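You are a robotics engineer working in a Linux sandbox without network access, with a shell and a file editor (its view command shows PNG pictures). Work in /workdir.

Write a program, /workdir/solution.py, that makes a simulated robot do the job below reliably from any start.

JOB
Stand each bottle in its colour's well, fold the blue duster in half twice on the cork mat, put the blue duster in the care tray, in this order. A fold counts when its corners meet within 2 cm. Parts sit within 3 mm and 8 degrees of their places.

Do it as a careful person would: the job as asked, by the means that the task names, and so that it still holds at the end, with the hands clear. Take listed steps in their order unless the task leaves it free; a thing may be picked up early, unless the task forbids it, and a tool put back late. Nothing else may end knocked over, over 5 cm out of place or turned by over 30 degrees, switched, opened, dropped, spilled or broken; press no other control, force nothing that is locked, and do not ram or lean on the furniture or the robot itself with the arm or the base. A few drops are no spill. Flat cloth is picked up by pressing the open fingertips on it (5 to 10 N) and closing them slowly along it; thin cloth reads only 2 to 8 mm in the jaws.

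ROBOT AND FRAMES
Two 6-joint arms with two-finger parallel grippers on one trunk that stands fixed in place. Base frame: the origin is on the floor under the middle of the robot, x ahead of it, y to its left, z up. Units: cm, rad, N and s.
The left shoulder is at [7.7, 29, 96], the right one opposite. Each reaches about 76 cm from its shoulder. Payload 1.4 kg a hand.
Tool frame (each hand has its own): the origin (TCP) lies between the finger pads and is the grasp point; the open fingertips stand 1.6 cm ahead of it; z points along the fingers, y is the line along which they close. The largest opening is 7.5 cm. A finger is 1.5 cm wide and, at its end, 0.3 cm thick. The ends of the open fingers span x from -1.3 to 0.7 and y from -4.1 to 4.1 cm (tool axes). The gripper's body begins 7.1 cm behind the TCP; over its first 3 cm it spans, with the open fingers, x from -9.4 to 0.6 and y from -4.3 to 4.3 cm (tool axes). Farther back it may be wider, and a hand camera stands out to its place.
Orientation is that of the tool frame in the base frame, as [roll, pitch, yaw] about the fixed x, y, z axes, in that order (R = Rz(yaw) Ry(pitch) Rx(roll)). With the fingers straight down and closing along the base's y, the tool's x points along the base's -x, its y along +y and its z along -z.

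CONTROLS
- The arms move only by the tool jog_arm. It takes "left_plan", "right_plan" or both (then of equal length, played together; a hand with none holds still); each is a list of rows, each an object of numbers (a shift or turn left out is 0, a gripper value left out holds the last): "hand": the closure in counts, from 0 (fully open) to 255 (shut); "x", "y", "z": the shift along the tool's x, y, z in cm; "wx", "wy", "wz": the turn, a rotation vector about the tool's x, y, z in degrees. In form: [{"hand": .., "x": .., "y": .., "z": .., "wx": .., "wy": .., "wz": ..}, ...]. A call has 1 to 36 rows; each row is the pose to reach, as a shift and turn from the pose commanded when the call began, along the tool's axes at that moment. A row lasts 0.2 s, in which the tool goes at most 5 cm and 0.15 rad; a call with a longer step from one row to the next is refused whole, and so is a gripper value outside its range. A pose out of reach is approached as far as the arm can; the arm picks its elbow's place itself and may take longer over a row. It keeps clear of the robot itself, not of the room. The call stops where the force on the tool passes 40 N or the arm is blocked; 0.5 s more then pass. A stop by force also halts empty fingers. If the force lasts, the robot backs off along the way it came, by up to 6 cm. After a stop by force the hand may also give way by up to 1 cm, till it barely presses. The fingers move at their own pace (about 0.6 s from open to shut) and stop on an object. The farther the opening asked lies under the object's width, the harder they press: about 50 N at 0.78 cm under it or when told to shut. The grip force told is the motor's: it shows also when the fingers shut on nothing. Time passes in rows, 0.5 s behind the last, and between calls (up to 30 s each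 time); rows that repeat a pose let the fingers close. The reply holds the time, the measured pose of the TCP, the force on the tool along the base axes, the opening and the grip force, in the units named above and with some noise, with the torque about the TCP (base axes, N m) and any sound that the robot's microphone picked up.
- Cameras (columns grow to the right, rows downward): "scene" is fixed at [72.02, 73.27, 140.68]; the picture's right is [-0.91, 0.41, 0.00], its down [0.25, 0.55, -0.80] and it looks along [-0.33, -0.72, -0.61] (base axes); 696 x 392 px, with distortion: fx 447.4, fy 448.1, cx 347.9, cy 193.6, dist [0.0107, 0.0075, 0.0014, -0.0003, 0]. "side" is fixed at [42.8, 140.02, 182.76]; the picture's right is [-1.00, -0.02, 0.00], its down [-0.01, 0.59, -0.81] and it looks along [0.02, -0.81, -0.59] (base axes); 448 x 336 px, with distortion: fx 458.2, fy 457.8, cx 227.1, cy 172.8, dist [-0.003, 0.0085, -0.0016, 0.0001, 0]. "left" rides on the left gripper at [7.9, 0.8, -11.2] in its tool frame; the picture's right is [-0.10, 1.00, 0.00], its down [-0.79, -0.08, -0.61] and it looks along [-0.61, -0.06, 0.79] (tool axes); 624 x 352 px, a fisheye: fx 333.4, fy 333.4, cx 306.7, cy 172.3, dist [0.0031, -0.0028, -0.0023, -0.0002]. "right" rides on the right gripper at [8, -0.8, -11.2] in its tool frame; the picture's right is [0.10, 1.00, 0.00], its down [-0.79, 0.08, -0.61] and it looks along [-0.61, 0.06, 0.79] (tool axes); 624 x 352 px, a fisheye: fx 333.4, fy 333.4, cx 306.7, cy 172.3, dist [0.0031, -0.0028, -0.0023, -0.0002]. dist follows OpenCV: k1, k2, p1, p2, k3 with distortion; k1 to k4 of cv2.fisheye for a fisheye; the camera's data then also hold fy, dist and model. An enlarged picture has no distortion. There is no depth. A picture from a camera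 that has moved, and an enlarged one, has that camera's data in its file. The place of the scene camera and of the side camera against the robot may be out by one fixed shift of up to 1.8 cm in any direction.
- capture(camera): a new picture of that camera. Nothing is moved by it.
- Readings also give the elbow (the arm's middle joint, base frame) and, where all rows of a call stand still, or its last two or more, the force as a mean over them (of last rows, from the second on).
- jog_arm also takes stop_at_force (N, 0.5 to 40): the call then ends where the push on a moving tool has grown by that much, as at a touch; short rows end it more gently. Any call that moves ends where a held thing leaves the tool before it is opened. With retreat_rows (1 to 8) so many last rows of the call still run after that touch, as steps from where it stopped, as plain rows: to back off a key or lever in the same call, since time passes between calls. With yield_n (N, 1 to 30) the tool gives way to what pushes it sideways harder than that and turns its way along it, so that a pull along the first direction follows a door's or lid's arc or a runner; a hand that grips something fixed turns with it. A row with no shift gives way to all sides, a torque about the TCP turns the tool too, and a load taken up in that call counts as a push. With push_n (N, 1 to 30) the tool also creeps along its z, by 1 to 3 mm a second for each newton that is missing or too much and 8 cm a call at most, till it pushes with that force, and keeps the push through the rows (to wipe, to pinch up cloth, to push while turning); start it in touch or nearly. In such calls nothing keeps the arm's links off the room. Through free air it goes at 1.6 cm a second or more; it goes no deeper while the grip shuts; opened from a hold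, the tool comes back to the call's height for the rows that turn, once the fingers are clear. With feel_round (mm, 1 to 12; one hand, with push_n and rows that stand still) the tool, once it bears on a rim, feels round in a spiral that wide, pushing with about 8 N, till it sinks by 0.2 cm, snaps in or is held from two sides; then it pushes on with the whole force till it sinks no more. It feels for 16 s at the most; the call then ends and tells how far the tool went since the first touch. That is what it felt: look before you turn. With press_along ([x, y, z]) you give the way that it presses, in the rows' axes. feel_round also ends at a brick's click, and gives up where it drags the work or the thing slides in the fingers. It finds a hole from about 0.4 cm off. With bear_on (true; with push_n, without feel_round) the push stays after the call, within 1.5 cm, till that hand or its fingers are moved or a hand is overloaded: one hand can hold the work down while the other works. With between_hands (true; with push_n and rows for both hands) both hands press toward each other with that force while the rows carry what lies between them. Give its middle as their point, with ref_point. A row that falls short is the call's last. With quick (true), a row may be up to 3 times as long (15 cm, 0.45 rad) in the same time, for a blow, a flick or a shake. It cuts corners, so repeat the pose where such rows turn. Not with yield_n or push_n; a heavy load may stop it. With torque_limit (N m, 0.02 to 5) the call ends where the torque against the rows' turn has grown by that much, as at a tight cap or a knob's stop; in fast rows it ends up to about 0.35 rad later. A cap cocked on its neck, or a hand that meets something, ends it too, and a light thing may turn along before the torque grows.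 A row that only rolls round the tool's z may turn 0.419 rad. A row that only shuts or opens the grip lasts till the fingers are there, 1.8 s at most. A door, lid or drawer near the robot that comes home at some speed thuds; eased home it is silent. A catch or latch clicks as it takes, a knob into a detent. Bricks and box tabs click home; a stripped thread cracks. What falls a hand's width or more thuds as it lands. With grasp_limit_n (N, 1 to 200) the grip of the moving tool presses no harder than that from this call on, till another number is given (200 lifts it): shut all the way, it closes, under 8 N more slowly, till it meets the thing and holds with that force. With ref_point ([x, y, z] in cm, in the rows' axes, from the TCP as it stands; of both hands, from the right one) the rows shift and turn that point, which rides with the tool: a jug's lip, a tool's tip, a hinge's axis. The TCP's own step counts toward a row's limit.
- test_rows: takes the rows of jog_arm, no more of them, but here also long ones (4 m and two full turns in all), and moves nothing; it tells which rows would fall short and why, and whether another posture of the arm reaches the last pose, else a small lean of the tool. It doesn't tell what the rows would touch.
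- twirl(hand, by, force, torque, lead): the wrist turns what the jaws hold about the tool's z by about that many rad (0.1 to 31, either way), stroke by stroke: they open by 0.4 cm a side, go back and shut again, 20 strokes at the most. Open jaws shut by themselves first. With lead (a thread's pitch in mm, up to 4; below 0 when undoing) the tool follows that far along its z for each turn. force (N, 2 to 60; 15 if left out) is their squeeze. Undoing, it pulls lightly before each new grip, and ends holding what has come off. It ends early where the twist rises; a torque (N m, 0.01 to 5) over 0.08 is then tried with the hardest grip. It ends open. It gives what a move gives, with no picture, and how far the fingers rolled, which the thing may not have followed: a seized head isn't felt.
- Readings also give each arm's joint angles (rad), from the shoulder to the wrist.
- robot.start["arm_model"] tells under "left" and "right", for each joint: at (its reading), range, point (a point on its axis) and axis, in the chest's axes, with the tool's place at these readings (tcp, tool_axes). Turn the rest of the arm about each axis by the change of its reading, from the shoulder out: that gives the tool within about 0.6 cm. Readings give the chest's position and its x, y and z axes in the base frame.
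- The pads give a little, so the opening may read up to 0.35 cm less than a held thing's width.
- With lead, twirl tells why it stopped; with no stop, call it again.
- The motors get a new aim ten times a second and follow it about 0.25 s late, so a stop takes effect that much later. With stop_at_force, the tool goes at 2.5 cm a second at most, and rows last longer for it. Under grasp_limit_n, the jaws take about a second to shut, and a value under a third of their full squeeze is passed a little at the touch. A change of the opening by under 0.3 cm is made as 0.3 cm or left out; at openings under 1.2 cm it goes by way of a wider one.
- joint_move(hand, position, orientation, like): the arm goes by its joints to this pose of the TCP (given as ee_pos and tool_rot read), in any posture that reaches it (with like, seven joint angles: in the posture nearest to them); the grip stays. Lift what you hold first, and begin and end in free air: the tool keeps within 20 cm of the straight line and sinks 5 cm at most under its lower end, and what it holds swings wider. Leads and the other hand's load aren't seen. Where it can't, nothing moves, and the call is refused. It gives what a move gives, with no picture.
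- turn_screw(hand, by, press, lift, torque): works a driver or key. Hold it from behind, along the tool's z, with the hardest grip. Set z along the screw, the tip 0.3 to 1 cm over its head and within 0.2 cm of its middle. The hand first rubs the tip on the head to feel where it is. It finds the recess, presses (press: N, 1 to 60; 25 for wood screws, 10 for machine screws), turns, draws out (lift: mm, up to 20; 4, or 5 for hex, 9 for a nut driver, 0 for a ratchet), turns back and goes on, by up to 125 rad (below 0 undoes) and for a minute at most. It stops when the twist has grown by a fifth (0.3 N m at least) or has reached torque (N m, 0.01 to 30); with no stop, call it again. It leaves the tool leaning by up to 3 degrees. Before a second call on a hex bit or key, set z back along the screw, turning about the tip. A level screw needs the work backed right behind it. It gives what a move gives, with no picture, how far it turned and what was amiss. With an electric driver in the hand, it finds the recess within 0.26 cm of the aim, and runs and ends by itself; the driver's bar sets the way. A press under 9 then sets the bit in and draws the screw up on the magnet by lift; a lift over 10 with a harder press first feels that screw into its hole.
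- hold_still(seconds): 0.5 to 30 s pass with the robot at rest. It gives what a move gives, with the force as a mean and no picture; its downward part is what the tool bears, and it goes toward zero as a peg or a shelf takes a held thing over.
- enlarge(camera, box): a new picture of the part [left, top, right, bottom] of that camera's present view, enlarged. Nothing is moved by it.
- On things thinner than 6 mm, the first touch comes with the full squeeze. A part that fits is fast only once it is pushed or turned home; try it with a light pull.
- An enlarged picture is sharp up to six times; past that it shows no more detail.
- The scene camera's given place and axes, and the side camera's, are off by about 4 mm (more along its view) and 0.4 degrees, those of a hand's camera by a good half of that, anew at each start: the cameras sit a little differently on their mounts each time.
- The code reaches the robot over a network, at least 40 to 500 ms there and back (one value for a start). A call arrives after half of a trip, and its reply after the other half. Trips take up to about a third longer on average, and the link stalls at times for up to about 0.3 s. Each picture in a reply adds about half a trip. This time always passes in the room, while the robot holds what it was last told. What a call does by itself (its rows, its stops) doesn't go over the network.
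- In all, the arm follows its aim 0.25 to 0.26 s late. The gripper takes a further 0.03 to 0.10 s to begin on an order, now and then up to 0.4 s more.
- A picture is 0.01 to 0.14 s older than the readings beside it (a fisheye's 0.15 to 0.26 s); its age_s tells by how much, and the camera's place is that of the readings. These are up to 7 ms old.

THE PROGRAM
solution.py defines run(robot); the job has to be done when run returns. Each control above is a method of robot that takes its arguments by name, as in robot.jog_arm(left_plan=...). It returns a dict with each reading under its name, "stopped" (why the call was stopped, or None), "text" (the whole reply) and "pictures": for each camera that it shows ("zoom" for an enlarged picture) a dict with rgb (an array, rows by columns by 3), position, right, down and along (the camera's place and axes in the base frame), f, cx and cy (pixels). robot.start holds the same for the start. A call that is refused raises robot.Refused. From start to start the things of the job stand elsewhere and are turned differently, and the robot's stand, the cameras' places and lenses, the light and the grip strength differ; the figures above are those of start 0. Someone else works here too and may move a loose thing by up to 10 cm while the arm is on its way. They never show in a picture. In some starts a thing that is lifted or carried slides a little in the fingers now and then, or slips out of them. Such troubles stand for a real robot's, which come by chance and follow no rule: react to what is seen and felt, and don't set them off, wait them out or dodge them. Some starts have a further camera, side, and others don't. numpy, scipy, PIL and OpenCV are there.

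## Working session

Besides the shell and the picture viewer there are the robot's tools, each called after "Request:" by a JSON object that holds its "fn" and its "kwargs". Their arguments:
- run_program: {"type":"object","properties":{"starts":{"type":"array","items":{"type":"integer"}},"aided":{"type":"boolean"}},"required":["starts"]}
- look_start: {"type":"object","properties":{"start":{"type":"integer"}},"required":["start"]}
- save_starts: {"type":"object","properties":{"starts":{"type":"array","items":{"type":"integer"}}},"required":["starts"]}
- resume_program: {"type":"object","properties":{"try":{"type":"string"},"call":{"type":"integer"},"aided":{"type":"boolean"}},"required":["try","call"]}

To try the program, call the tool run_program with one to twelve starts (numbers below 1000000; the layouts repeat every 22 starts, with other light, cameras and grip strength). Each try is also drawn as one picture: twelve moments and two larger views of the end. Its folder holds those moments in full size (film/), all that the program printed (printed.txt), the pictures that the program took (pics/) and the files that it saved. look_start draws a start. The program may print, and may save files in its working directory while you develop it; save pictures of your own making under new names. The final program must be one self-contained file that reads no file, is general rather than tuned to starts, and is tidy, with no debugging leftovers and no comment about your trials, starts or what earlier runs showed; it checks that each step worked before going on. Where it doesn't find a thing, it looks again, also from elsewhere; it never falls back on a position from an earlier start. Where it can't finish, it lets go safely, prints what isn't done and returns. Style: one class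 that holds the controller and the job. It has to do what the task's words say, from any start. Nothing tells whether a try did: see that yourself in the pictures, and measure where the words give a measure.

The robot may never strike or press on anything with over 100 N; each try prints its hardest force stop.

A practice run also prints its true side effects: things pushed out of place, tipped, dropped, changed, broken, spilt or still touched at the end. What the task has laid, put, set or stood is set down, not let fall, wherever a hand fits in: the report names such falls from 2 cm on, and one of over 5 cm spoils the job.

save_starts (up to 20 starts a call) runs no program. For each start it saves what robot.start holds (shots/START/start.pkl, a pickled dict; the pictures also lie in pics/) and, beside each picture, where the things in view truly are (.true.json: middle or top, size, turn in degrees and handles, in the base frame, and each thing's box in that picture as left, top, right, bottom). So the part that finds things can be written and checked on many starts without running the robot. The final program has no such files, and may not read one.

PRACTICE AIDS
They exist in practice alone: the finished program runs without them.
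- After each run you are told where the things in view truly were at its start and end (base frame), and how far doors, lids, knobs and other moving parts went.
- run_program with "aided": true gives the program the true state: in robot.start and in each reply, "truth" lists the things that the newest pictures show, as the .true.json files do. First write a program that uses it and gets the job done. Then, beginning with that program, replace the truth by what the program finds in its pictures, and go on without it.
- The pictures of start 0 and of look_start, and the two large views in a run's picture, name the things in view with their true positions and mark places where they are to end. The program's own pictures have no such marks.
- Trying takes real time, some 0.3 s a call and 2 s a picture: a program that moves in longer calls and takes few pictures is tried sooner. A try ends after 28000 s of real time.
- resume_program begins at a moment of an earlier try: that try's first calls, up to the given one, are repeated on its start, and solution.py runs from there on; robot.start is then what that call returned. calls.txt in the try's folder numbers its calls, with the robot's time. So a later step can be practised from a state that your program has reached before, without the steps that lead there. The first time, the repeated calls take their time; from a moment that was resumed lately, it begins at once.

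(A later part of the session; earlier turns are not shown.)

```bash
cd /workdir; cat src/20_outline.py src/50_duster.py src/60_fold.py
```

```text
# ---------------------------------------------------------------- the duster's outline

def make_map(grid, mask, unseen, views):
    """The duster seen from above: its area, outline and the corners of that outline."""
    depth = MAP_STEP * ndimage.gaussian_filter(
        ndimage.distance_transform_edt(mask) - ndimage.distance_transform_edt(~mask), 1)

    def depth_at(points):
        cells = np.moveaxis((points - grid[0, 0])[..., ::-1] / MAP_STEP, -1, 0)
        return ndimage.map_coordinates(depth, cells.reshape(2, -1), order=1,
                                       mode="nearest").reshape(cells.shape[1:])

    contour = max(cv2.findContours(mask.astype(np.uint8), cv2.RETR_EXTERNAL,
                                   cv2.CHAIN_APPROX_NONE)[0], key=len)
    outline = grid[0, 0] + MAP_STEP * contour[::-1, 0]
    ahead, behind = (np.roll(outline, steps, 0) - outline for steps in (-11, 11))
    angles = np.arctan2((across(ahead) * behind).sum(1), (ahead * behind).sum(1)) % (2 * np.pi)
    angles = ndimage.gaussian_filter1d(angles, 1.5, mode="wrap")
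    sharpest = angles == ndimage.minimum_filter1d(angles, 21, mode="wrap")
    hidden = unseen & (abs(depth + 0.7) < 0.25)
    cut_off = ndimage.uniform_filter(1.0 * hidden, 15)[contour[::-1, 0, 1], contour[::-1, 0, 0]] > 0.06
    return SimpleNamespace(
        grid=grid, mask=mask, views=views, depth_at=depth_at, outline=outline, angles=angles,
        tips=np.flatnonzero(sharpest & (angles < 2.6) & ~cut_off), middle=grid[mask].mean(0),
        area=mask.sum() * MAP_STEP ** 2, hidden=hidden.sum() * MAP_STEP ** 2 / 0.5)


def scoop(rim, inward, bite=3.25, width=4.2, facing=None, step=0.0, lead=0.0, push=PINCH_FORCE):
    """A pinch at the rim: one finger holds the cloth down, the other comes from the bare mat."""
    return SimpleNamespace(anchor=rim + bite * inward, inward=inward, width=width, facing=facing, slide=1.0, step=step, lead=lead, push=push)


def spot_at_tip(duster, tip):
    """A pinch along the middle of a tip of the outline."""
    point = duster.outline[tip]
    near = duster.grid[duster.mask & (norm(duster.grid - point) < 5)]
    return scoop(point, unit(near.mean(0) - point), 3.0)


def tips_by(duster, cost):
    """The tips of the outline, in the order of a cost of their places and of their bluntness."""
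    costs = cost(duster.outline[duster.tips]) + 4 * np.maximum(duster.angles[duster.tips] - 1.8, 0)
    return [tip for tip_cost, tip in sorted(zip(costs, duster.tips)) if tip_cost < costs.min() + 6]


def fit_corner(votes, grid, guess, inward, radius=4.5, reach=2.0):
    """Fit a square corner to a map of votes, near a guess of its place and its bisector.

    Returns its place, its bisector and the share of the cells round it that disagree."""
    cells = plane_grid(np.zeros(2), radius, MAP_STEP)
    disc = (norm(cells) <= radius).astype(np.float32)
    seen = cv2.filter2D(abs(votes), -1, disc, borderType=cv2.BORDER_CONSTANT)
    near = (norm(grid - guess) < reach) & (ndimage.uniform_filter(abs(votes), 13) > 0.8)
    best = SimpleNamespace(place=guess, inward=inward, wrong=1.0)
    for angle in bearing(inward) + np.radians(np.arange(-21, 22, 3)) if near.any() else ():
        depth = np.minimum(cells @ direction(angle + np.pi / 4), cells @ direction(angle - np.pi / 4))
        wedge = disc * np.clip(depth / 0.15, -1, 1).astype(np.float32)
        wrong = (1 - cv2.filter2D(votes, -1, wedge, borderType=cv2.BORDER_CONSTANT)[near] / seen[near]) / 2
        if wrong.min() < best.wrong:
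            best = SimpleNamespace(place=grid[near][wrong.argmin()], inward=direction(angle),
                                   wrong=wrong.min())
    return best


def corner_of(duster, guess, inward, radius=4.5):
    """The square corner of the duster's outline that is near a guess, as fit_corner gives it."""
    grid = plane_grid(guess, 7, MAP_STEP)
    return fit_corner(np.sign(duster.depth_at(grid)).astype(np.float32), grid, guess, inward, radius)


def clean_edge(duster):
    """The left and right corner of a whole, flat edge that faces the robot, or None."""
    corners = [corner_of(duster, duster.outline[tip], spot_at_tip(duster, tip).inward)
               for tip in duster.tips]
    for left, right in itertools.permutations(corners, 2):
        edge, wrong = left.place - right.place, max(left.wrong, right.wrong)
        ahead = -across(unit(edge))
        askew = max(abs(wrap(bearing(corner.inward) - bearing(ahead) + side * np.pi / 4))
                    for corner, side in ((left, 1), (right, -1)))
        if (ahead[0] > 0.7 and askew < 0.26 and wrong < 0.035
                and np.ptp(duster.outline @ ahead) > 0.65 * DUSTER_SIDE
                and DUSTER_SIDE - 3.4 + 60 * wrong < norm(edge) < DUSTER_SIDE + 1):
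            return {"left": left, "right": right}
    return None


def box_of(duster):
    """The rectangle round the duster: its near right corner, its sides' ways and their lengths."""
    angle = wrap(np.radians(cv2.minAreaRect(duster.outline.astype(np.float32))[2]), np.pi / 2)
    ways = np.array([direction(angle), across(direction(angle))])
    low, high = np.percentile(duster.outline @ ways.T, [8, 92], axis=0)
    return SimpleNamespace(corner=low @ ways, ahead=ways[0], left=ways[1], size=high - low,
                           filled=duster.area / np.prod(high - low))
    # ------------------------------------------------------------ seeing the duster

    def duster_votes(self, view, grid):
        """For cells on the mat's plane: 1 where a view shows the duster, -1 where it shows none."""
        rgb = np.nan_to_num(sample(view.rgb, project(view, at_height(grid, self.mat[2] + 0.1))))
        warm, light = warmth(rgb), rgb.sum(-1)
        inside = MAT_SIDE / 2 - abs((grid - self.mat[:2]) @ turn(UP * self.mat_yaw)[:2, :2]).max(-1)
        bare = np.where(inside > 0.3, warm > 0.06, (warm > -0.07) & (light > 220) & (light < 560))
        return (warm < -0.08).astype(np.float32) - bare

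    def look_at_duster(self, hands=("left",)):
        """Map the duster from the fixed cameras and these hands' cameras."""
        grid = plane_grid(self.duster_place, 34, MAP_STEP)
        around = at_height(rectangle(self.duster_place, 0, 50), self.mat[2])
        views = [self.look_closer(name, around) for name in self.fixed]
        views += [self.look(hand) for hand in hands]
        votes = np.array([self.duster_votes(view, grid) for view in views])
        mask = ndimage.binary_opening((votes.max(0) > 0) & (votes.min(0) >= 0), iterations=2)
        parts, count = ndimage.label(mask)
        if count == 0:
            return None
        mask = ndimage.binary_fill_holes(parts == 1 + np.bincount(parts[mask])[1:].argmax())
        return make_map(grid, mask, ~votes.any(0), views)

    def overlook(self, hand, point):
        """A pose from which a hand's camera sees the place past its own fingers."""
        base = self.arms[hand].base[:2]
        place = base + unit(point - base) * np.clip(norm(point - base) - 19, 20, 42)
        place[1] = min(place[1], -8) if hand == "right" else max(place[1], 12)
        return self.reachable(hand, at_height(place, self.mat[2] + 29), 0.2)

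    def survey_duster(self, keeper=None):
        """Stand back and map the duster; look from elsewhere too where a part is hidden.

        The `keeper` is a hand that goes on holding it."""
        free = [hand for hand in HANDS if hand != keeper]
        for attempt, hands in enumerate((free[:1], free[:1], free)):
            place = self.work_place() + [6, DUSTER_SIDE / 2] if keeper else self.duster_place
            self.travel({hand: self.overlook(hand, place) if hand in hands
                         else self.lookout(hand, 0.1) for hand in free}, FULL_OPENING)
            duster = self.look_at_duster(hands)
            if duster is not None:
                self.duster_place = duster.middle
                if keeper or duster.hidden < 3 or attempt == 2:
                    return duster
        raise Unfinished("the duster was not found")

    def shift_seen(self, hand, duster, point):
        """How far a hand's camera sees the duster's outline near a point off the map's, or None
        if it isn't there any more."""
        reach, half = 6, 25
        votes = self.duster_votes(self.look(hand), plane_grid(point, half * MAP_STEP, MAP_STEP))
        mapped = duster.depth_at(plane_grid(point, (half + reach) * MAP_STEP, MAP_STEP)) > 0
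        match = cv2.matchTemplate(2 * mapped.astype(np.float32) - 1, votes, cv2.TM_CCORR)
        match /= abs(votes).sum() + 1
        shifts = -plane_grid(np.zeros(2), reach * MAP_STEP, MAP_STEP)
        best = (match - 0.01 * norm(shifts) ** 2).argmax()
        self.note("seen", hand, shifts.reshape(-1, 2)[best], match.flat[best], match[reach, reach])
        there = mapped[reach:-reach, reach:-reach]
        if match.flat[best] > 0.9:
            return shifts.reshape(-1, 2)[best]
        return np.zeros(2) if (votes[there] < 0).mean() < 0.2 else None

    def sight_corner(self, hand, guess, inward, reach):
        """A corner of the duster as this hand's camera sees it."""
        grid = plane_grid(guess, reach + 4, MAP_STEP)
        corner = fit_corner(self.duster_votes(self.look(hand), grid), grid, guess, inward, 3.0, reach)
        self.note("SIGHT", hand, corner.place - self.mat[:2], corner.place - guess, np.degrees(wrap(bearing(corner.inward) - bearing(inward))), "%.3f" % corner.wrong)
        return corner

    # ------------------------------------------------------------ pinching the duster

    def on_mat(self, place, height=0.0):
        return at_height(place, self.mat[2] + height)

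    def pinch_stances(self, spots, holding=()):
        """The stances in which hands pinch at their spots, or None if there are none. A hand
        that is `holding` the duster keeps its fingertips in place and leans to make room."""
        places = [{hand: self.tip(hand) for hand in holding} for _ in range(2)]
        wishes = {hand: self.stance(hand) for hand in holding}
        for hand, spot in spots.items():
            outward = self.outward(hand, spot.anchor)
            facing = outward + wrap(bearing(spot.inward) + np.pi / 2 - outward, np.pi)
            places[0][hand] = self.on_mat(spot.anchor - spot.inward * spot.slide * spot.width / 2, 1.5)
            places[1][hand] = self.on_mat(spot.anchor + 0.5 * direction(outward), -0.5)
            wishes[hand] = upright(facing if spot.facing is None else spot.facing)
        stances, lack = self.stances_for(places, wishes, level=spots)
        self.note("stances", {h: np.degrees(v).round() for h, v in stances.items()}, lack, *[np.degrees(wishes[h][2]) for h in spots])
        fit = all(norm(stances[hand][:2]) < 1.05 and abs(stances[hand][2] - wishes[hand][2]) < 0.85
                  for hand in spots)
        return stances if fit and lack < 0.9 else None

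    def hover(self, places, height, stances):
        """Poses that hold hands' fingertips over places on the mat."""
        return {hand: self.tip_pose(self.on_mat(place, height), stances[hand])
                for hand, place in places.items()}

    def press(self, hand, spot):
        """Bear on the duster and shut the fingers; in a scoop, the outer one does the sliding
        and is kept lower by the thickness of the layers.

        The wrist is turned against the give that the push causes in it."""
        (position, axes), tip, arm = self.pose(hand), self.tip(hand), self.arms[hand]
        wrist = forward(arm, inverse(arm, position, axes)[0])[2][3]
        hinge = at_height(across(direction(self.outward(hand, wrist))), 0)
        spin = -WRIST_GIVE * spot.push * (np.cross(tip - wrist, UP) @ hinge) * hinge
        swing, down = np.cross(spin, position - wrist), (self.mat[2] - 0.8 - tip[2]) * UP
        closing = at_height(unit(axes[:2, 1]) * np.sign(axes[:2, 1] @ spot.inward), 0)

        def row(sunk, braced, opening, led=0.0):
            tilt = turn(np.cross(closing, UP) * np.arcsin(spot.step / max(opening, 2.2)) * min(2 * sunk, 1))
            still = tip + closing * (spot.slide * spot.width / 2 + led * spot.lead) + spot.step * UP
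            moved = still - tilt @ (tip - position + closing * spot.slide * opening / 2) - position
            return make_row((moved + down * sunk + swing * braced) @ axes,
                            turn_vector(turn(spin * braced) @ tilt) @ axes, opening)

        rows = [row(sunk, braced, spot.width)
                for sunk, braced in ((0.25, 0), (0.5, 0), (0.75, 0.1), (1, 0.5), (1, 1), (1, 1))]
        rows += [row(1, 1, spot.width, led) for led in (0.5, 1)]
        rows += [row(1, 1, opening, 1) for opening in np.linspace(spot.width, 0, int(spot.width / 0.55) + 1)[1:]]
        self.jog({hand: rows}, push_n=spot.push, press_along=(-UP @ axes).tolist(), grasp_limit_n=200)
        self.set_fingers([hand], 0)
        return swing + closing * spot.lead, spin

    def ease_up(self, braces, height):
        """Take back the push and the wrists' turn of a pinch, and lift by about this height."""
        plans = {}
        for hand, (swing, spin) in braces.items():
            axes = self.pose(hand)[1]
            plans[hand] = [make_row(part * ((height + 2) * UP - swing) @ axes, -part * spin @ axes)
                           for part in (0.33, 0.67, 1)]
        self.jog(plans)

    def pinch(self, spots, stances, duster, lift=2.5):
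        """Pinch the duster at a spot for each hand and lift it a little. Tells whether all hold it."""
        for hand in stances.keys() - spots.keys():
            if norm(stances[hand] - self.stance(hand)) > 0.05:
                self.move({hand: [self.tip_pose(self.tip(hand), stances[hand])]})
        places = {}
        for hand, spot in spots.items():
            closing = unit(stance_axes(stances[hand])[:2, 1])
            places[hand] = spot.anchor - closing * np.sign(closing @ spot.inward) * spot.slide * spot.width / 2
        above = self.stances_for([{hand: self.on_mat(places[hand], 7) for hand in spots}], stances, stances)[0]
        self.travel(self.hover(places, 7, above), max(spot.width for spot in spots.values()))
        for hand in spots:
            shift = self.shift_seen(hand, duster, places[hand])
            if shift is None or norm(self.tip(hand)[:2] - places[hand]) > 4:
                return False
            places[hand] += shift
        for height in (2.0, 0.9):
            self.move({hand: [pose] for hand, pose in self.hover(places, height, stances).items()}, speed=2.5)
        if any(norm(self.tip(hand) - self.on_mat(places[hand])) > 3.5 for hand in spots):
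            return False
        braces = {}
        for hand, spot in spots.items():
            self.note("tip off", hand, self.tip(hand) - self.on_mat(places[hand]), self.stance(hand))
            braces[hand] = self.press(hand, spot)
            self.note("pressed", hand, self.tip(hand) - self.on_mat(spot.anchor))
        self.ease_up(braces, lift)
        self.note("lifted", *[self.opening(hand) for hand in spots], *[self.tip(h) - self.on_mat(p.anchor) for h, p in spots.items()])
        return self.holds_duster(*spots)

    def try_pinch(self, spots, duster, lift=2.5, holding=()):
        stances = self.pinch_stances(spots, holding)
        self.planned(duster, spots)
        return stances is not None and self.pinch(spots, stances, duster, lift)

    def holds_duster(self, *hands):
        return all(0.06 < self.opening(hand) < 2.5 for hand in hands)

    def sweep(self, lanes, way, path, wishes, speed=2.5):
        """Lead fingertips side by side along a way, through distances from their lanes' starts
        and heights over the mat."""
        return self.lead({hand: [self.on_mat(start + distance * way, height) for distance, height in path]
                          for hand, start in lanes.items()}, wishes, speed)

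    def release(self, wipes, opening=2.5):
        """Open hands, stroke the tips that they held flat by these shifts, and lift them clear."""
        stances = {hand: self.stance(hand) for hand in wipes}
        self.set_fingers(wipes, opening)
        self.lead({hand: [self.tip(hand) + at_height(wipe, 0), self.tip(hand) + at_height(1.2 * wipe, 6)]
                   for hand, wipe in wipes.items()}, stances, speed=2.5)

    def let_go(self, hands):
        """Set down what these hands may hold of the duster, open them and lift them clear."""
        holders = [hand for hand in hands if self.holds_duster(hand)]
        self.sweep({hand: self.tip(hand)[:2] for hand in holders}, AHEAD, [(0, 1.5)], None)
        if low := [hand for hand in hands if self.tip(hand)[2] < self.mat[2] + 5]:
            self.release({hand: 2 * AHEAD * (hand in holders) for hand in low}, 4.5)

    # ------------------------------------------------------------ opening and folding the duster

    def work_place(self):
        """Where the open duster's near right corner belongs: on the mat, with all in reach."""
        corner = rectangle(self.mat, self.mat_yaw, MAT_SIDE - 2.6)[0]
        return np.array([max(corner[0], self.arms["right"].base[0] + 28), corner[1]])

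    def hang(self, wishes):
        """Lift the duster clear of the mat, square it to the robot and pull it taut.

        Returns the span between the hands, or 0 if only one holds it."""
        tips = np.array([self.tip(hand) for hand in wishes])
        first, half = tips.mean(0), (tips[0] - tips[-1]) * [0.5, 0.5, 0]
        last = self.on_mat(self.work_place() + [-6, DUSTER_SIDE / 2], DUSTER_SIDE + 3.5)
        spin = UP * wrap(np.pi / 2 - bearing(half))
        self.lead({hand: [first + (last - first) * [part ** 2, part, np.sin(part * np.pi / 2)]
                          + side * turn(spin * part) @ half for part in (0.25, 0.5, 0.75, 1)]
                   for hand, side in zip(wishes, (1, -1))}, wishes)
        if self.holds_duster(*HANDS):
            half = np.array([0, 0.7 * DUSTER_SIDE, 0])
            self.lead({"left": [last + half], "right": [last - half]}, wishes, stop_at_force=6)
        return norm(self.tip("left") - self.tip("right")) * self.holds_duster(*HANDS)

    def draw_out(self, wishes):
        """Hang the duster up and draw it out over the mat, away from the robot, as far as what
        hangs under the hands is long. Returns the starts of the hands' lanes."""
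        span = self.hang(wishes) - 0.7
        if idle := [hand for hand in HANDS if not self.holds_duster(hand)]:
            self.travel({hand: self.lookout(hand, 0.1) for hand in idle}, FULL_OPENING)
        right = self.work_place() + [0, 9 if idle else np.clip((DUSTER_SIDE - span) / 2, -2, 5)]
        lanes = {"left": right + [0, 6 if idle else max(span, 18)], "right": right}
        lanes = {hand: lanes[hand] for hand in HANDS if hand not in idle}
        path = DRAW_BY_CORNER if idle else DRAW_BY_DIAGONAL if span > DUSTER_SIDE else DRAW_BY_EDGE
        self.sweep(lanes, AHEAD, path, wishes, 3.5)
        self.duster_place = self.work_place() + DUSTER_SIDE / 2
        return lanes

    def take_tip(self, hand, duster, cost, holding):
        """Pinch the best tip of the outline that the hand can reach. Tells whether there was one."""
        for tip in tips_by(duster, cost)[:3]:
            spots = {hand: spot_at_tip(duster, tip)}
            apart = all(norm(spots[hand].anchor - self.tip(other)[:2]) > 8 for other in holding)
            if stances := apart and self.pinch_stances(spots, holding):
                self.planned(duster, spots)
                self.pinch(spots, stances, duster, 1.5)
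                return True
        return False

    def spread(self, duster, keeper):
        """Hang the duster up by two tips and draw it out. Returns the hand that still holds it.

        What hangs lowest and then trails is a corner. The free hand takes that, and the other
        lets go in its turn, till the two hold the ends of one edge."""
        if keeper:
            hand, held = HANDS[keeper == "left"], self.tip(keeper)
            order = keeper, hand
            for again in (False, True):
                duster = self.survey_duster(keeper) if again else duster
                if (not self.take_tip(hand, duster, lambda p: p[:, 0] + 0.15 * abs(p[:, 1] - held[1]), [keeper])
                        or self.holds_duster(hand)):
                    break
        else:
            order = "right", "left"
            for hand, side in zip(order, (1, -1)):
                self.take_tip(hand, duster, lambda p: 0.5 * p[:, 0] + side * p[:, 1],
                              list(filter(self.holds_duster, HANDS)))
        holders = list(filter(self.holds_duster, HANDS))
        if not holders:
            return None
        spin = wrap(np.pi / 2 - bearing(self.tip("left") - self.tip("right"))) * (len(holders) - 1)
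        if len(holders) == 1:
            other = HANDS[holders == ["left"]]
            self.travel({other: self.lookout(other, 0.1)}, FULL_OPENING)
        self.draw_out({hand: upright(np.clip(self.stance(hand)[2] + spin, -1.2, 1.2)) for hand in holders})
        holders = list(filter(self.holds_duster, order))
        self.let_go(holders[:-1])
        return holders[-1] if holders else None

    def fold_in_half(self, duster, corners):
        """Hang the duster by two corners, draw it out, and bring them back onto the other two.

        Tells whether it came to that."""
        sides = dict(zip(HANDS, (1, -1)))
        spots = {hand: scoop(corner.place, corner.inward, facing=bearing(corner.inward) + sides[hand] * np.pi / 2)
                 for hand, corner in corners.items()}
        if not self.try_pinch(spots, duster):
            return False
        wishes = {hand: upright(side * 1.05) for hand, side in sides.items()}
        lanes = self.draw_out(wishes)
        self.stage("drawn")
        span = norm(lanes["left"] - lanes["right"]) if self.holds_duster(*HANDS) else 0
        if abs(span - CORNERS_APART) > 1.7:
            return False
        self.sweep(lanes, AHEAD, [(21.5, 8), (17, 12.5), (11.5, 9), (4.7, 4.8)], wishes)
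        under = {hand: self.sight_corner(hand, lanes[hand] + [-1.5, side * 1.8], unit([1, -side]), 4.0)
                 for hand, side in sides.items()}
        self.stage("hover")
        edge = under["left"].place - under["right"].place
        if not (self.holds_duster(*HANDS) and abs(norm(edge) - DUSTER_SIDE + 0.5) < 1.6
                and max(corner.wrong for corner in under.values()) < 0.06):
            self.sweep(lanes, AHEAD, [(11.5, 9), (17, 12.5), (21.5, 8), DRAW_BY_EDGE[-1]], wishes)
            return False
        along, middle = unit(edge), under["right"].place + edge / 2
        ahead = -across(along)
        lanes = {hand: middle + side * along * span / 2 for hand, side in sides.items()}
        wishes = {hand: upright(bearing(ahead) + side * np.pi / 4) for hand, side in sides.items()}
        for point in self.v["place1"]:
            self.sweep(lanes, ahead, [point], wishes, 1.5)
        self.stage("placed")
        self.release({hand: self.v["wipe1"] * unit(side * along - ahead) for hand, side in sides.items()}, self.v["open1"])
        self.duster_place = middle + ahead * DUSTER_SIDE / 4
        return True

    def fold_strip(self, duster, box):
        """Take the halved duster by its right end and bring that onto the left end."""
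        right = corner_of(duster, box.corner, unit(box.ahead + box.left)).place
        left = corner_of(duster, box.corner + box.size[1] * box.left, unit(box.ahead - box.left)).place
        ahead, facing = box.ahead, bearing(box.ahead)
        spine = box.corner + (box.size[0] - 2) * ahead
        if not (self.try_pinch({"right": scoop(right, unit(ahead + box.left), 3.7, 5, facing - np.pi / 4)}, duster, 1.5)
                and self.try_pinch({"left": scoop(spine, box.left, 3.1, 5, facing)}, duster, 1.5, ["right"])):
            return
        offsets = {"left": (spine - right) @ ahead + 0.7, "right": 2.3}
        wishes = dict.fromkeys(HANDS, np.r_[-0.5 * box.left, facing])

        def carry(path, stances):
            self.sweep({"left": left + offsets["left"] * ahead + 0.7 * -box.left,
                        "right": left + offsets["right"] * ahead}, -box.left, path, stances)

        carry([(21.5, 8), (17, 13)], {hand: (wishes[hand] + self.stance(hand)) / 2 for hand in HANDS})
        self.stage("apex")
        carry([(12.5, 9.5), (8.0, 5.7)], wishes)
        seen = self.sight_corner("right", left, unit(ahead - box.left), 2.0)
        self.stage("hover2")
        if seen.wrong < 0.06:
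            left = seen.place
        carry([self.v["place2"]], wishes)
        self.stage("placed2")
        self.release(dict.fromkeys(HANDS, 4.5 * box.left))
        self.duster_place = left + (ahead - box.left) * DUSTER_SIDE / 4

    def stow(self, duster, box):
        """Take the folded duster by its last crease and draw it over the rim into the tray."""
        crease = box.corner + box.ahead * box.size[0] * self.v["part3"]
        if not self.try_pinch({"right": scoop(crease, box.left, self.v["bite3"], 5, bearing(box.ahead))}, duster, 1.5):
            return
        start = self.tip("right")[:2]
        self.sweep({"right": start}, -box.left, [(3, 3), (9, 6)], {"right": self.stance("right")})
        self.find_tray([self.look(name) for name in self.fixed])
        self.stage("lifted3")
        way = -across(direction(self.tray.yaw))
        wishes = {"right": upright(self.tray.yaw)}
        self.sweep({"right": self.tray.bed}, way, [(-12, 6)], wishes)
        self.sweep({"right": self.tray.bed}, way, [(-7.5, 5), (-4, 2.6), (self.v["end3"], 2.2)], wishes)
        self.duster_place = self.tray.bed
        self.stage("in3")
        self.release({"right": self.v["wipe3"] * way}, 3.0)
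        self.stage("done3")
        return True

    def fold_and_stow_duster(self):
        folds, keeper = 0, None
        for _ in range(self.rounds):
            if not keeper:
                self.let_go(HANDS)
            duster = self.survey_duster(keeper)
            box = box_of(duster)
            self.note("BOX", folds, keeper, box.corner - self.mat[:2], np.degrees(bearing(box.ahead)), box.size, box.filled)
            if keeper and duster.area > 0.7 * DUSTER_SIDE ** 2 and not clean_edge(duster):
                keeper = None
            elif folds == 2 and abs(box.size - HALF_SIDE).max() < 2.5:
                self.save()
                if self.stow(duster, box):
                    return
            elif folds and abs(box.size - [HALF_SIDE, DUSTER_SIDE - 0.5]).max() < 2:
                self.save()
                self.fold_strip(duster, box)
                folds = 2
            elif not folds and (corners := clean_edge(duster)):
                self.let_go(HANDS)
                self.save()
                folds, keeper = int(self.fold_in_half(duster, corners)), None
            else:
                folds, keeper = 0, self.spread(duster, keeper)
        raise Unfinished("the duster could not be folded and put in the tray")
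```

```bash
cd /workdir; cat src/40_bottles.py
```

```text
    # ------------------------------------------------------------ bottles and wells

    def search_well(self, colour, views, centre, half, step):
        """The best match of a coloured ring at the tray's height, and how much of it shows."""
        grid = at_height(plane_grid(centre, half + 4, step), self.bench + TRAY_HEIGHT)
        radius = norm(plane_grid(np.zeros(2), 4, step))
        ring = (radius > RING_RADII[0]) & (radius < RING_RADII[1])
        around = ~ring & (radius > 1.2) & (radius < 3.6)
        template = (ring / ring.sum() - around / around.sum()).astype(np.float32)
        scores = [cv2.filter2D(shows_colour(sample(view.rgb, project(view, grid)), colour)
                               .astype(np.float32), -1, template) for view in views]
        best = np.argmax(sum(np.maximum(score, 0) for score in scores))
        return grid.reshape(-1, 3)[best], max(score.flat[best] for score in scores)

    def find_well(self, colour, views):
        """Look for a well's ring and note its place. Tells whether it was seen."""
        place, score = self.search_well(colour, views, self.mat - [0, 20, 0], 45, 0.25)
        if score > 0.25:
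            self.wells[colour] = self.search_well(colour, views, place, 0.5, 0.05)[0]
        return score > 0.25

    def search_fallen(self, colour, views):
        """The foot and the axis of the best match of a lying bottle, and its scores."""
        grid = at_height(plane_grid(self.mat - [0, 20, 0], 45, 0.3), self.bench + 3)
        shares = sum(shows_colour(sample(view.rgb, project(view, grid)), colour) * 1.0 for view in views)
        label = self.ground(grid.reshape(-1, 3)[ndimage.uniform_filter(shares, 11).argmax()])
        matches = []
        for axis in at_height(direction(np.arange(0, 2 * np.pi, 0.15)).T, 0):
            feet = at_height(plane_grid(label - np.mean(LABEL_SPAN) * axis, 3, 0.3), label[2] + BOTTLE_RADIUS)
            matches.append((*match_bottle(colour, views, feet, axis), axis))
        return max(matches, key=lambda match: match[1].sum())

    def find_bottle(self, colour, views):
        """Look for a bottle and note where it stands or lies. Tells whether it was seen."""
        feet = at_height(plane_grid(self.mat - [0, 20, 0], 42, 0.3), self.bench + TRAY_FLOOR / 2)
        foot, scores = match_bottle(colour, views, feet, UP)
        self.lying.pop(colour, None)
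        if colour in self.dropped:
            end, lying_scores, axis = self.search_fallen(colour, views)
            self.note("fallen?", scores, lying_scores, foot, end, axis)
            if lying_scores.sum() > scores.sum() and lying_scores.max() > 0.45:
                end, axis, _ = fit_rims(colour, views, bottle_rim, end, axis, [0.6, 0.6, 0.2, 0.08])
                self.lying[colour] = end, unit(axis * [1, 1, 0])
                self.bottles.pop(colour, None)
                return True
        if scores.max() > 0.45:
            foot = at_height(foot, self.bench + TRAY_FLOOR) if colour in self.seated else self.ground(foot)
            self.bottles[colour] = fit_rims(colour, views, bottle_rim, foot, UP, [0.6, 0.6, 0.2, 1e-3])[0]
        return scores.max() > 0.45

    def find_tray(self, views):
        """Find the wells, by their rings or the bottles in them, and from these the tray.

        Tells whether all were seen."""
        for colour in COLOURS:
            if not (self.find_bottle if colour in self.seated else self.find_well)(colour, views):
                return False
            if colour in self.seated:
                self.wells[colour] = at_height(self.bottles[colour], self.bench + TRAY_HEIGHT)
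        rings = np.array(list(self.wells.values()))[:, :2]
        middle = rings.mean(0)
        if norm(rings - middle).max() > 9:
            return False
        away = across(np.linalg.svd(rings - middle)[2][0])
        away *= np.sign(away @ middle)
        self.tray = SimpleNamespace(middle=middle - WELLS_FROM_TRAY_MIDDLE * away,
                                    bed=middle - WELLS_FROM_TRAY_BED * away, yaw=bearing(away))
        return True

    def find_kit(self, views, held=None):
        """Find the tray and the bottles. Tells whether all were seen."""
        loose = [colour for colour in COLOURS if colour not in self.seated and colour != held]
        return self.find_tray(views) and all(self.find_bottle(colour, views) for colour in loose)

    def seek_kit(self):
        """Look for bottles and tray, from more and more places till all are found."""
        for heading in (None, 0.3, -0.1, 0.7):
            if heading is not None:
                self.travel({"right": self.lookout("right", heading)}, FULL_OPENING)
            if norm(self.views["right"].tool[0] - self.reading("right")[0]) > 0.5:
                self.look("right")
            if self.find_kit([*map(self.look, self.fixed), self.views["right"]]):
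                return
        raise Unfinished("a bottle or its well was not found")

    def room(self, pose, opening, colour):
        """Least gap between the right hand and all but one bottle, less for want of reach."""
        gap = self.clearance(*self.body("right", pose, opening), ignore=colour)
        return min(gap, 1.5) + 20 * min(self.margin("right", pose) - 0.12, 0)

    def best_hold(self, colour, foot, tilt):
        """The roomiest pose of this lean round a bottle standing at `foot`, and its merit."""
        point, options = foot + BOTTLE_GRASP_HEIGHT * UP, []
        for aside in (0, 0.2, -0.2, 0.4, -0.4, 0.65, -0.65, 1.0, -1.0):
            axes = tool_axes(self.outward("right", point) + aside, tilt)
            places = point, point + CARRY_HEIGHT * UP, point - STAND_OFF * axes[:, 2]
            room = min(self.room((place, axes), BOTTLE_OPENING, colour) for place in places)
            options.append((room - 0.5 * abs(aside), (point, axes)))
        return max(options, key=lambda option: option[0])

    def plan_bottle(self, colour):
        """The best lean to take a bottle and to stand it in its well, and its merit."""
        feet = self.bottles[colour], at_height(self.wells[colour], self.bench + TRAY_FLOOR)
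        steepest = FLATTEST_HOLD if self.past_rim(feet[0]) > 0 else 1.1
        return max((min(self.best_hold(colour, foot, tilt)[0] for foot in feet) - 0.4 * abs(tilt - 0.45)
                    - 0.5 * (tilt > FLATTEST_HOLD), tilt) for tilt in np.arange(0.05, steepest, 0.1))

    def take_bottle(self, colour, tilt):
        """Come up to a bottle, look again, and grip it. Tells whether it is held."""
        point, axes = self.best_hold(colour, self.bottles[colour], tilt)[1]
        self.travel({"right": (point - STAND_OFF * axes[:, 2], axes)}, BOTTLE_OPENING)
        expected, view = self.bottles[colour], self.look("right")
        self.find_bottle(colour, [view])
        found = self.bottles.get(colour, expected)
        if found is expected or norm(found - expected) > 1.5:
            self.stand_back(colour)
            return False
        point = self.ground(found) + BOTTLE_GRASP_HEIGHT * UP
        if self.move({"right": [(point, axes)]}, speed=2.5) is None:
            self.settle({"right": (point, axes)}, 0.25)
            self.set_fingers(["right"], 0, grasp_limit_n=BOTTLE_GRIP)
            if self.holds_bottle():
                del self.bottles[colour]
                up = self.pose("right")[1][2]
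                self.grip = -BOTTLE_GRASP_HEIGHT * up, up
                return True
        self.let_go_of_bottle()
        self.stand_back(colour)
        return False

    def stand_back(self, colour):
        """After a mishap with a bottle, go where the hand's camera overlooks the tray."""
        self.dropped.add(colour)
        self.travel({"right": self.overlook("right", self.tray.middle)}, FULL_OPENING)

    def holds_bottle(self):
        return abs(self.opening("right") - 2 * BOTTLE_RADIUS) < 0.6

    def let_go_of_bottle(self, opening=BOTTLE_OPENING - 0.5):
        self.set_fingers(["right"], opening)
        self.shift("right", -STAND_OFF * self.pose("right")[1][:, 2])

    def watch_bottle(self, colour):
        """Note how the held bottle sits in the fingers, as its foot and its axis in tool axes."""
        view, (position, axes), fits = self.look("right"), self.pose("right"), []
        for slide in (0, 1.5, 3.0, 4.5):
            fits.append(fit_rims(colour, [view], bottle_rim,
                                 position + axes @ (self.grip[0] - slide * self.grip[1]),
                                 axes @ self.grip[1], [0.5, 0.5, 0.7, 0.06]))
            if fits[-1][2] > 0.7:
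                break
        foot, axis, share = max(fits, key=lambda fit: fit[2])
        if share > 0.55:
            self.grip = (foot - position) @ axes, axis @ axes
        self.note("held", self.grip[0], axis, [fit[2] for fit in fits], self.slide())

    def slide(self):
        """How far the held bottle has slid down in the fingers."""
        return -self.grip[0] @ self.grip[1] - BOTTLE_GRASP_HEIGHT

    def bottle_path(self, goal):
        """Poses that take the held bottle to this one, round what stands in the way."""
        position, axes = self.pose("right")
        start, spin = at_height(position, goal[0][2]), turn_vector(axes.T @ goal[1])
        vias = at_height(plane_grid((start + goal[0]) / 2, 12, 4), start[2]).reshape(-1, 3)
        ways = [[via] for via in sorted(vias, key=lambda p: norm(p - start) + norm(p - goal[0]))]
        for way in ways + [[place + BOTTLE_HEIGHT * UP for place in (start, goal[0])]]:
            places = np.array([start, *way, goal[0]])
            parts = np.r_[0, np.cumsum(norm(np.diff(places, axis=0)))] + 1e-6
            path = [(np.array([np.interp(part, parts, values) for values in places.T]),
                     axes @ turn(spin * part / parts[-1]))
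                    for part in np.linspace(0, parts[-1], int(parts[-1] / 2.1) + 2)]
            if all(self.clearance(pose[0][None] - 2 * UP, BOTTLE_RADIUS) > 1.2
                   and self.room(pose, 2 * BOTTLE_RADIUS, None) > 0.3 for pose in path[2:-1]):
                break
        return path

    def carry_bottle(self, colour, goal):
        """Take the held bottle to a pose, low over the bench. Wherever it could catch on the tray,
        go in short legs and look before each whether it has slid; if it has slid far, stop where
        it can be stood. Tells whether it got there."""
        path = self.bottle_path(goal)
        risky = [abs(self.past_rim(position)) < BOTTLE_RADIUS + 1 for position, _ in path]
        stops = [0]
        for k in range(1, len(path)):
            if risky[k] and (len(stops) == 1 or k - stops[-1] > 1):
                stops.append(k)
        for first, last in zip(stops, stops[1:] + [len(path)]):
            before = self.slide()
            if first:
                self.watch_bottle(colour)
                if self.slide() > LONGEST_SLIDE and not risky[first - 1]:
                    return False
            leg = path[first - (first > 0 and self.slide() > before + 0.5):last]
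            self.move({"right": [(position + self.slide() * UP, axes) for position, axes in leg]})
            if not self.holds_bottle():
                return False
        return True

    def sight_well(self, colour):
        """The middle of the well's ring in the last picture of the held bottle, or None."""
        view, (position, axes) = self.views["right"], self.pose("right")
        girth = at_height(direction(np.arange(0, 2 * np.pi, 0.4)).T, 0) * (BOTTLE_RADIUS + 0.12)
        blank_out(view, np.array([position + axes @ (self.grip[0] + z * self.grip[1]) + girth
                                  for z in (0, CAP_SPAN[0])]))
        ring = self.search_well(colour, [view], self.wells[colour], 2.0, 0.1)[0]
        ring, _, share = fit_rims(colour, [view], ring_rim, ring, UP, [0.6, 0.6, 0.4, 1e-3])
        self.note("ring", ring, ring - self.wells[colour], share)
        return ring if share > 0.15 else None

    def lower_bottle(self, ring):
        """Lower the held bottle into the ring, and up again if it meets the rim. Tells if it's in."""
        axes, grip = self.pose("right")[1], self.grip
        lean = np.cross(axes @ grip[1], UP)
        axes = turn(unit(lean) * max(norm(lean) - 0.025, 0)) @ axes

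        def step_to(height):
            self.move({"right": [(ring + height * UP - axes @ grip[0], axes)]}, speed=0.7)
            position, turned = self.pose("right")
            self.note("step", height, position + turned @ grip[0] - ring)
            return position + turned @ grip[0] - ring

        off = step_to(1.4)
        for _ in range(6):
            if norm(off[:2]) < 0.15 and off[2] < 0.8 or norm(off[:2]) > 1:
                break
            off = step_to(max(min(off[2] - 0.4, 0.7), min(off[2], 0.3)))
        depth = TRAY_HEIGHT - TRAY_FLOOR
        if norm(off[:2]) < 0.5 and any(step_to(-1.0)[2] < -0.55 for _ in range(2)):
            if any(step_to(-depth - 0.1)[2] < 0.6 - depth for _ in range(2)):
                return True
        self.shift("right", (1.8 - off[2] + depth) * UP)
        return False

    def bring_bottle(self, colour, tilt, short):
        """Carry the held bottle to a place this far short of its well, and look at it there.

        Tells whether it got there."""
        floor = at_height(self.wells[colour], self.bench + TRAY_FLOOR)
        point, axes = self.best_hold(colour, floor, tilt)[1]
        point = point + at_height(-short * direction(self.tray.yaw), CARRY_HEIGHT)
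        if not self.carry_bottle(colour, (point, axes)):
            return False
        self.watch_bottle(colour)
        return True

    def seat_bottle(self, colour, tilt):
        """Carry the held bottle over the tray's floor, look whether the tray is still there, put
        the bottle in its well and let go. Where that fails, the bottle has slid, or the hand lies
        too flat to see the well, stand it on the tray's floor to be taken anew."""
        for attempt in range(4):
            if (not self.bring_bottle(colour, tilt, 12) or tilt > FLATTEST_HOLD
                    or self.slide() > LONGEST_SLIDE or attempt == 3):
                break
            self.find_kit([self.look(name) for name in self.fixed], colour)
            if not self.bring_bottle(colour, tilt, 0):
                break
            ring = self.sight_well(colour)
            if self.slide() <= LONGEST_SLIDE and ring is not None and self.lower_bottle(ring):
                self.let_go_of_bottle()
                foot, axis, share = fit_rims(colour, [self.look("right")], bottle_rim,
                                             self.ground(ring), UP, [0.5, 0.5, 0.7, 0.01])
                self.note("seated", foot - self.ground(ring), axis, share)
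                if share > 0.3 and norm(foot - self.ground(ring)) < 1.2:
                    self.seated.add(colour)
                    self.dropped.discard(colour)
                return
            if not self.holds_bottle():
                break
        if self.holds_bottle():
            self.set_bottle_down()
        self.let_go_of_bottle()
        self.stand_back(colour)

    def set_bottle_down(self):
        (position, axes), (foot, axis) = self.pose("right"), self.grip
        floor = self.ground(position + axes @ foot)
        axes = turn(np.cross(axes @ axis, UP)) @ axes
        for height in (1.2, -0.2):
            self.move({"right": [(floor + height * UP - axes @ foot, axes)]}, speed=1.0)

    def holds_on_fallen(self, colour):
        """Ways to grip a lying bottle by its body or its cap: their merits, the poses, and the
        widths that the fingers meet."""
        foot, axis = self.lying[colour]
        side = np.cross(UP, axis)
        for (height, radius), along, aside, sense in itertools.product(
                ((7.0, BOTTLE_RADIUS), (CAP_MIDDLE, CAP_RADIUS)), (0.7, 0.4, 0, -0.4, -0.8),
                (0, 0.3, -0.3, 0.6, -0.6), (1, -1)):
            axes = turn(axis * aside) @ turn(side * along) @ np.c_[-sense * axis, sense * side, -UP]
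            point = foot + height * axis - 0.7 * axes[:, 2]
            if radius == BOTTLE_RADIUS or along < 0.5:
                room = min(self.room((point - back * axes[:, 2], axes), 2 * radius + 1, None)
                           for back in (0, STAND_OFF))
                yield min(room, 0.6) - 0.3 * abs(aside) + 0.2 * radius, (point, axes), 2 * radius

    def plan_raising(self, colour):
        """The best hold on a lying bottle, its width, and the pose that then stands it on the
        tray's floor. Where none does, that pose lays it across the floor for a better hold."""
        foot, axis = self.lying[colour]
        ahead, options = at_height(direction(self.tray.yaw), 0), []
        frame, left = np.c_[axis, np.cross(UP, axis), UP], np.cross(UP, ahead)
        floors = [self.ground(self.tray.bed) + x * ahead + y * left for x, y in ((0, 0), (-2, 6), (-2, -6))]
        ends = [(0, floor, turn(UP * spin) @ np.c_[UP, left, -ahead])
                for floor in floors for spin in np.arange(0, 2 * np.pi, 0.35)]
        ends += [(-0.8, floor - 5.4 * way + BOTTLE_RADIUS * UP, np.c_[way, np.cross(UP, way), UP])
                 for floor in floors[:1] for way in (left, -left)]
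        for merit, (point, axes), width in sorted(self.holds_on_fallen(colour), key=lambda hold: -hold[0]):
            for bonus, end, turned in ends:
                if options and merit + bonus <= max(option[0] for option in options):
                    continue
                goal = end + turned @ frame.T @ (point - foot), turned @ frame.T @ axes
                room = min(self.room((place, goal[1]), width + 1, None) for place in (
                    goal[0], goal[0] + SWING_HEIGHT * UP, goal[0] - STAND_OFF * goal[1][:, 2]))
                options.append((merit + bonus + min(room - 0.4, 0), (point, axes), width, goal))
        return max(options, key=lambda option: option[0])

    def raise_bottle(self, colour):
        """Take a fallen bottle, turn it in the air and set it down in the tray."""
        merit, (point, axes), width, goal = self.plan_raising(colour)
        self.note("raising", merit, point, stance_of(axes), width, goal[0], stance_of(goal[1]))
        self.travel({"right": (point - STAND_OFF * axes[:, 2], axes)}, BOTTLE_OPENING)
        foot, axis = self.lying[colour]
        if self.find_bottle(colour, [self.look("right")]) and colour in self.lying:
            (seen_foot, seen_axis), height = self.lying[colour], (point - foot) @ axis
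            shift = seen_foot - foot + height * (seen_axis - axis)
            if norm(shift) < 2 and seen_axis @ axis > 0.95:
                point, axes = point + shift * [1, 1, 0], turn(np.cross(axis, seen_axis)) @ axes
                for back in (3.0, 0.0):
                    self.move({"right": [(point - back * axes[:, 2], axes)]}, 2.0, width + 1)
                    self.settle({"right": (point - back * axes[:, 2], axes)}, 0.25)
                self.set_fingers(["right"], 0, grasp_limit_n=BOTTLE_GRIP)
                if abs(self.opening("right") - width) < 0.6 and not self.shift("right", SWING_HEIGHT * UP):
                    if not self.travel({"right": (goal[0] + SWING_HEIGHT * UP, goal[1])}):
                        for height, speed in ((1.5, 3.0), (-0.2, 0.8)):
                            self.move({"right": [(goal[0] + height * UP, goal[1])]}, speed)
                self.let_go_of_bottle(width + 1.5)
        self.stand_back(colour)

    def stand_bottles(self):
        for _ in range(14):
            self.seek_kit()
            self.seated |= {colour for colour, foot in self.bottles.items()
                            if norm(foot[:2] - self.wells[colour][:2]) < 1.2}
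            if len(self.seated) == len(COLOURS):
                return
            if self.lying:
                self.raise_bottle(next(iter(self.lying)))
                continue
            plans = {colour: self.plan_bottle(colour) for colour in COLOURS if colour not in self.seated}
            colour = max(plans, key=lambda c: plans[c][0] - 0.02 * self.bottles[c][0])
            self.note("plans", plans)
            if self.take_bottle(colour, plans[colour][1]):
                self.seat_bottle(colour, plans[colour][1])
        raise Unfinished("a bottle could not be stood in its well")
```

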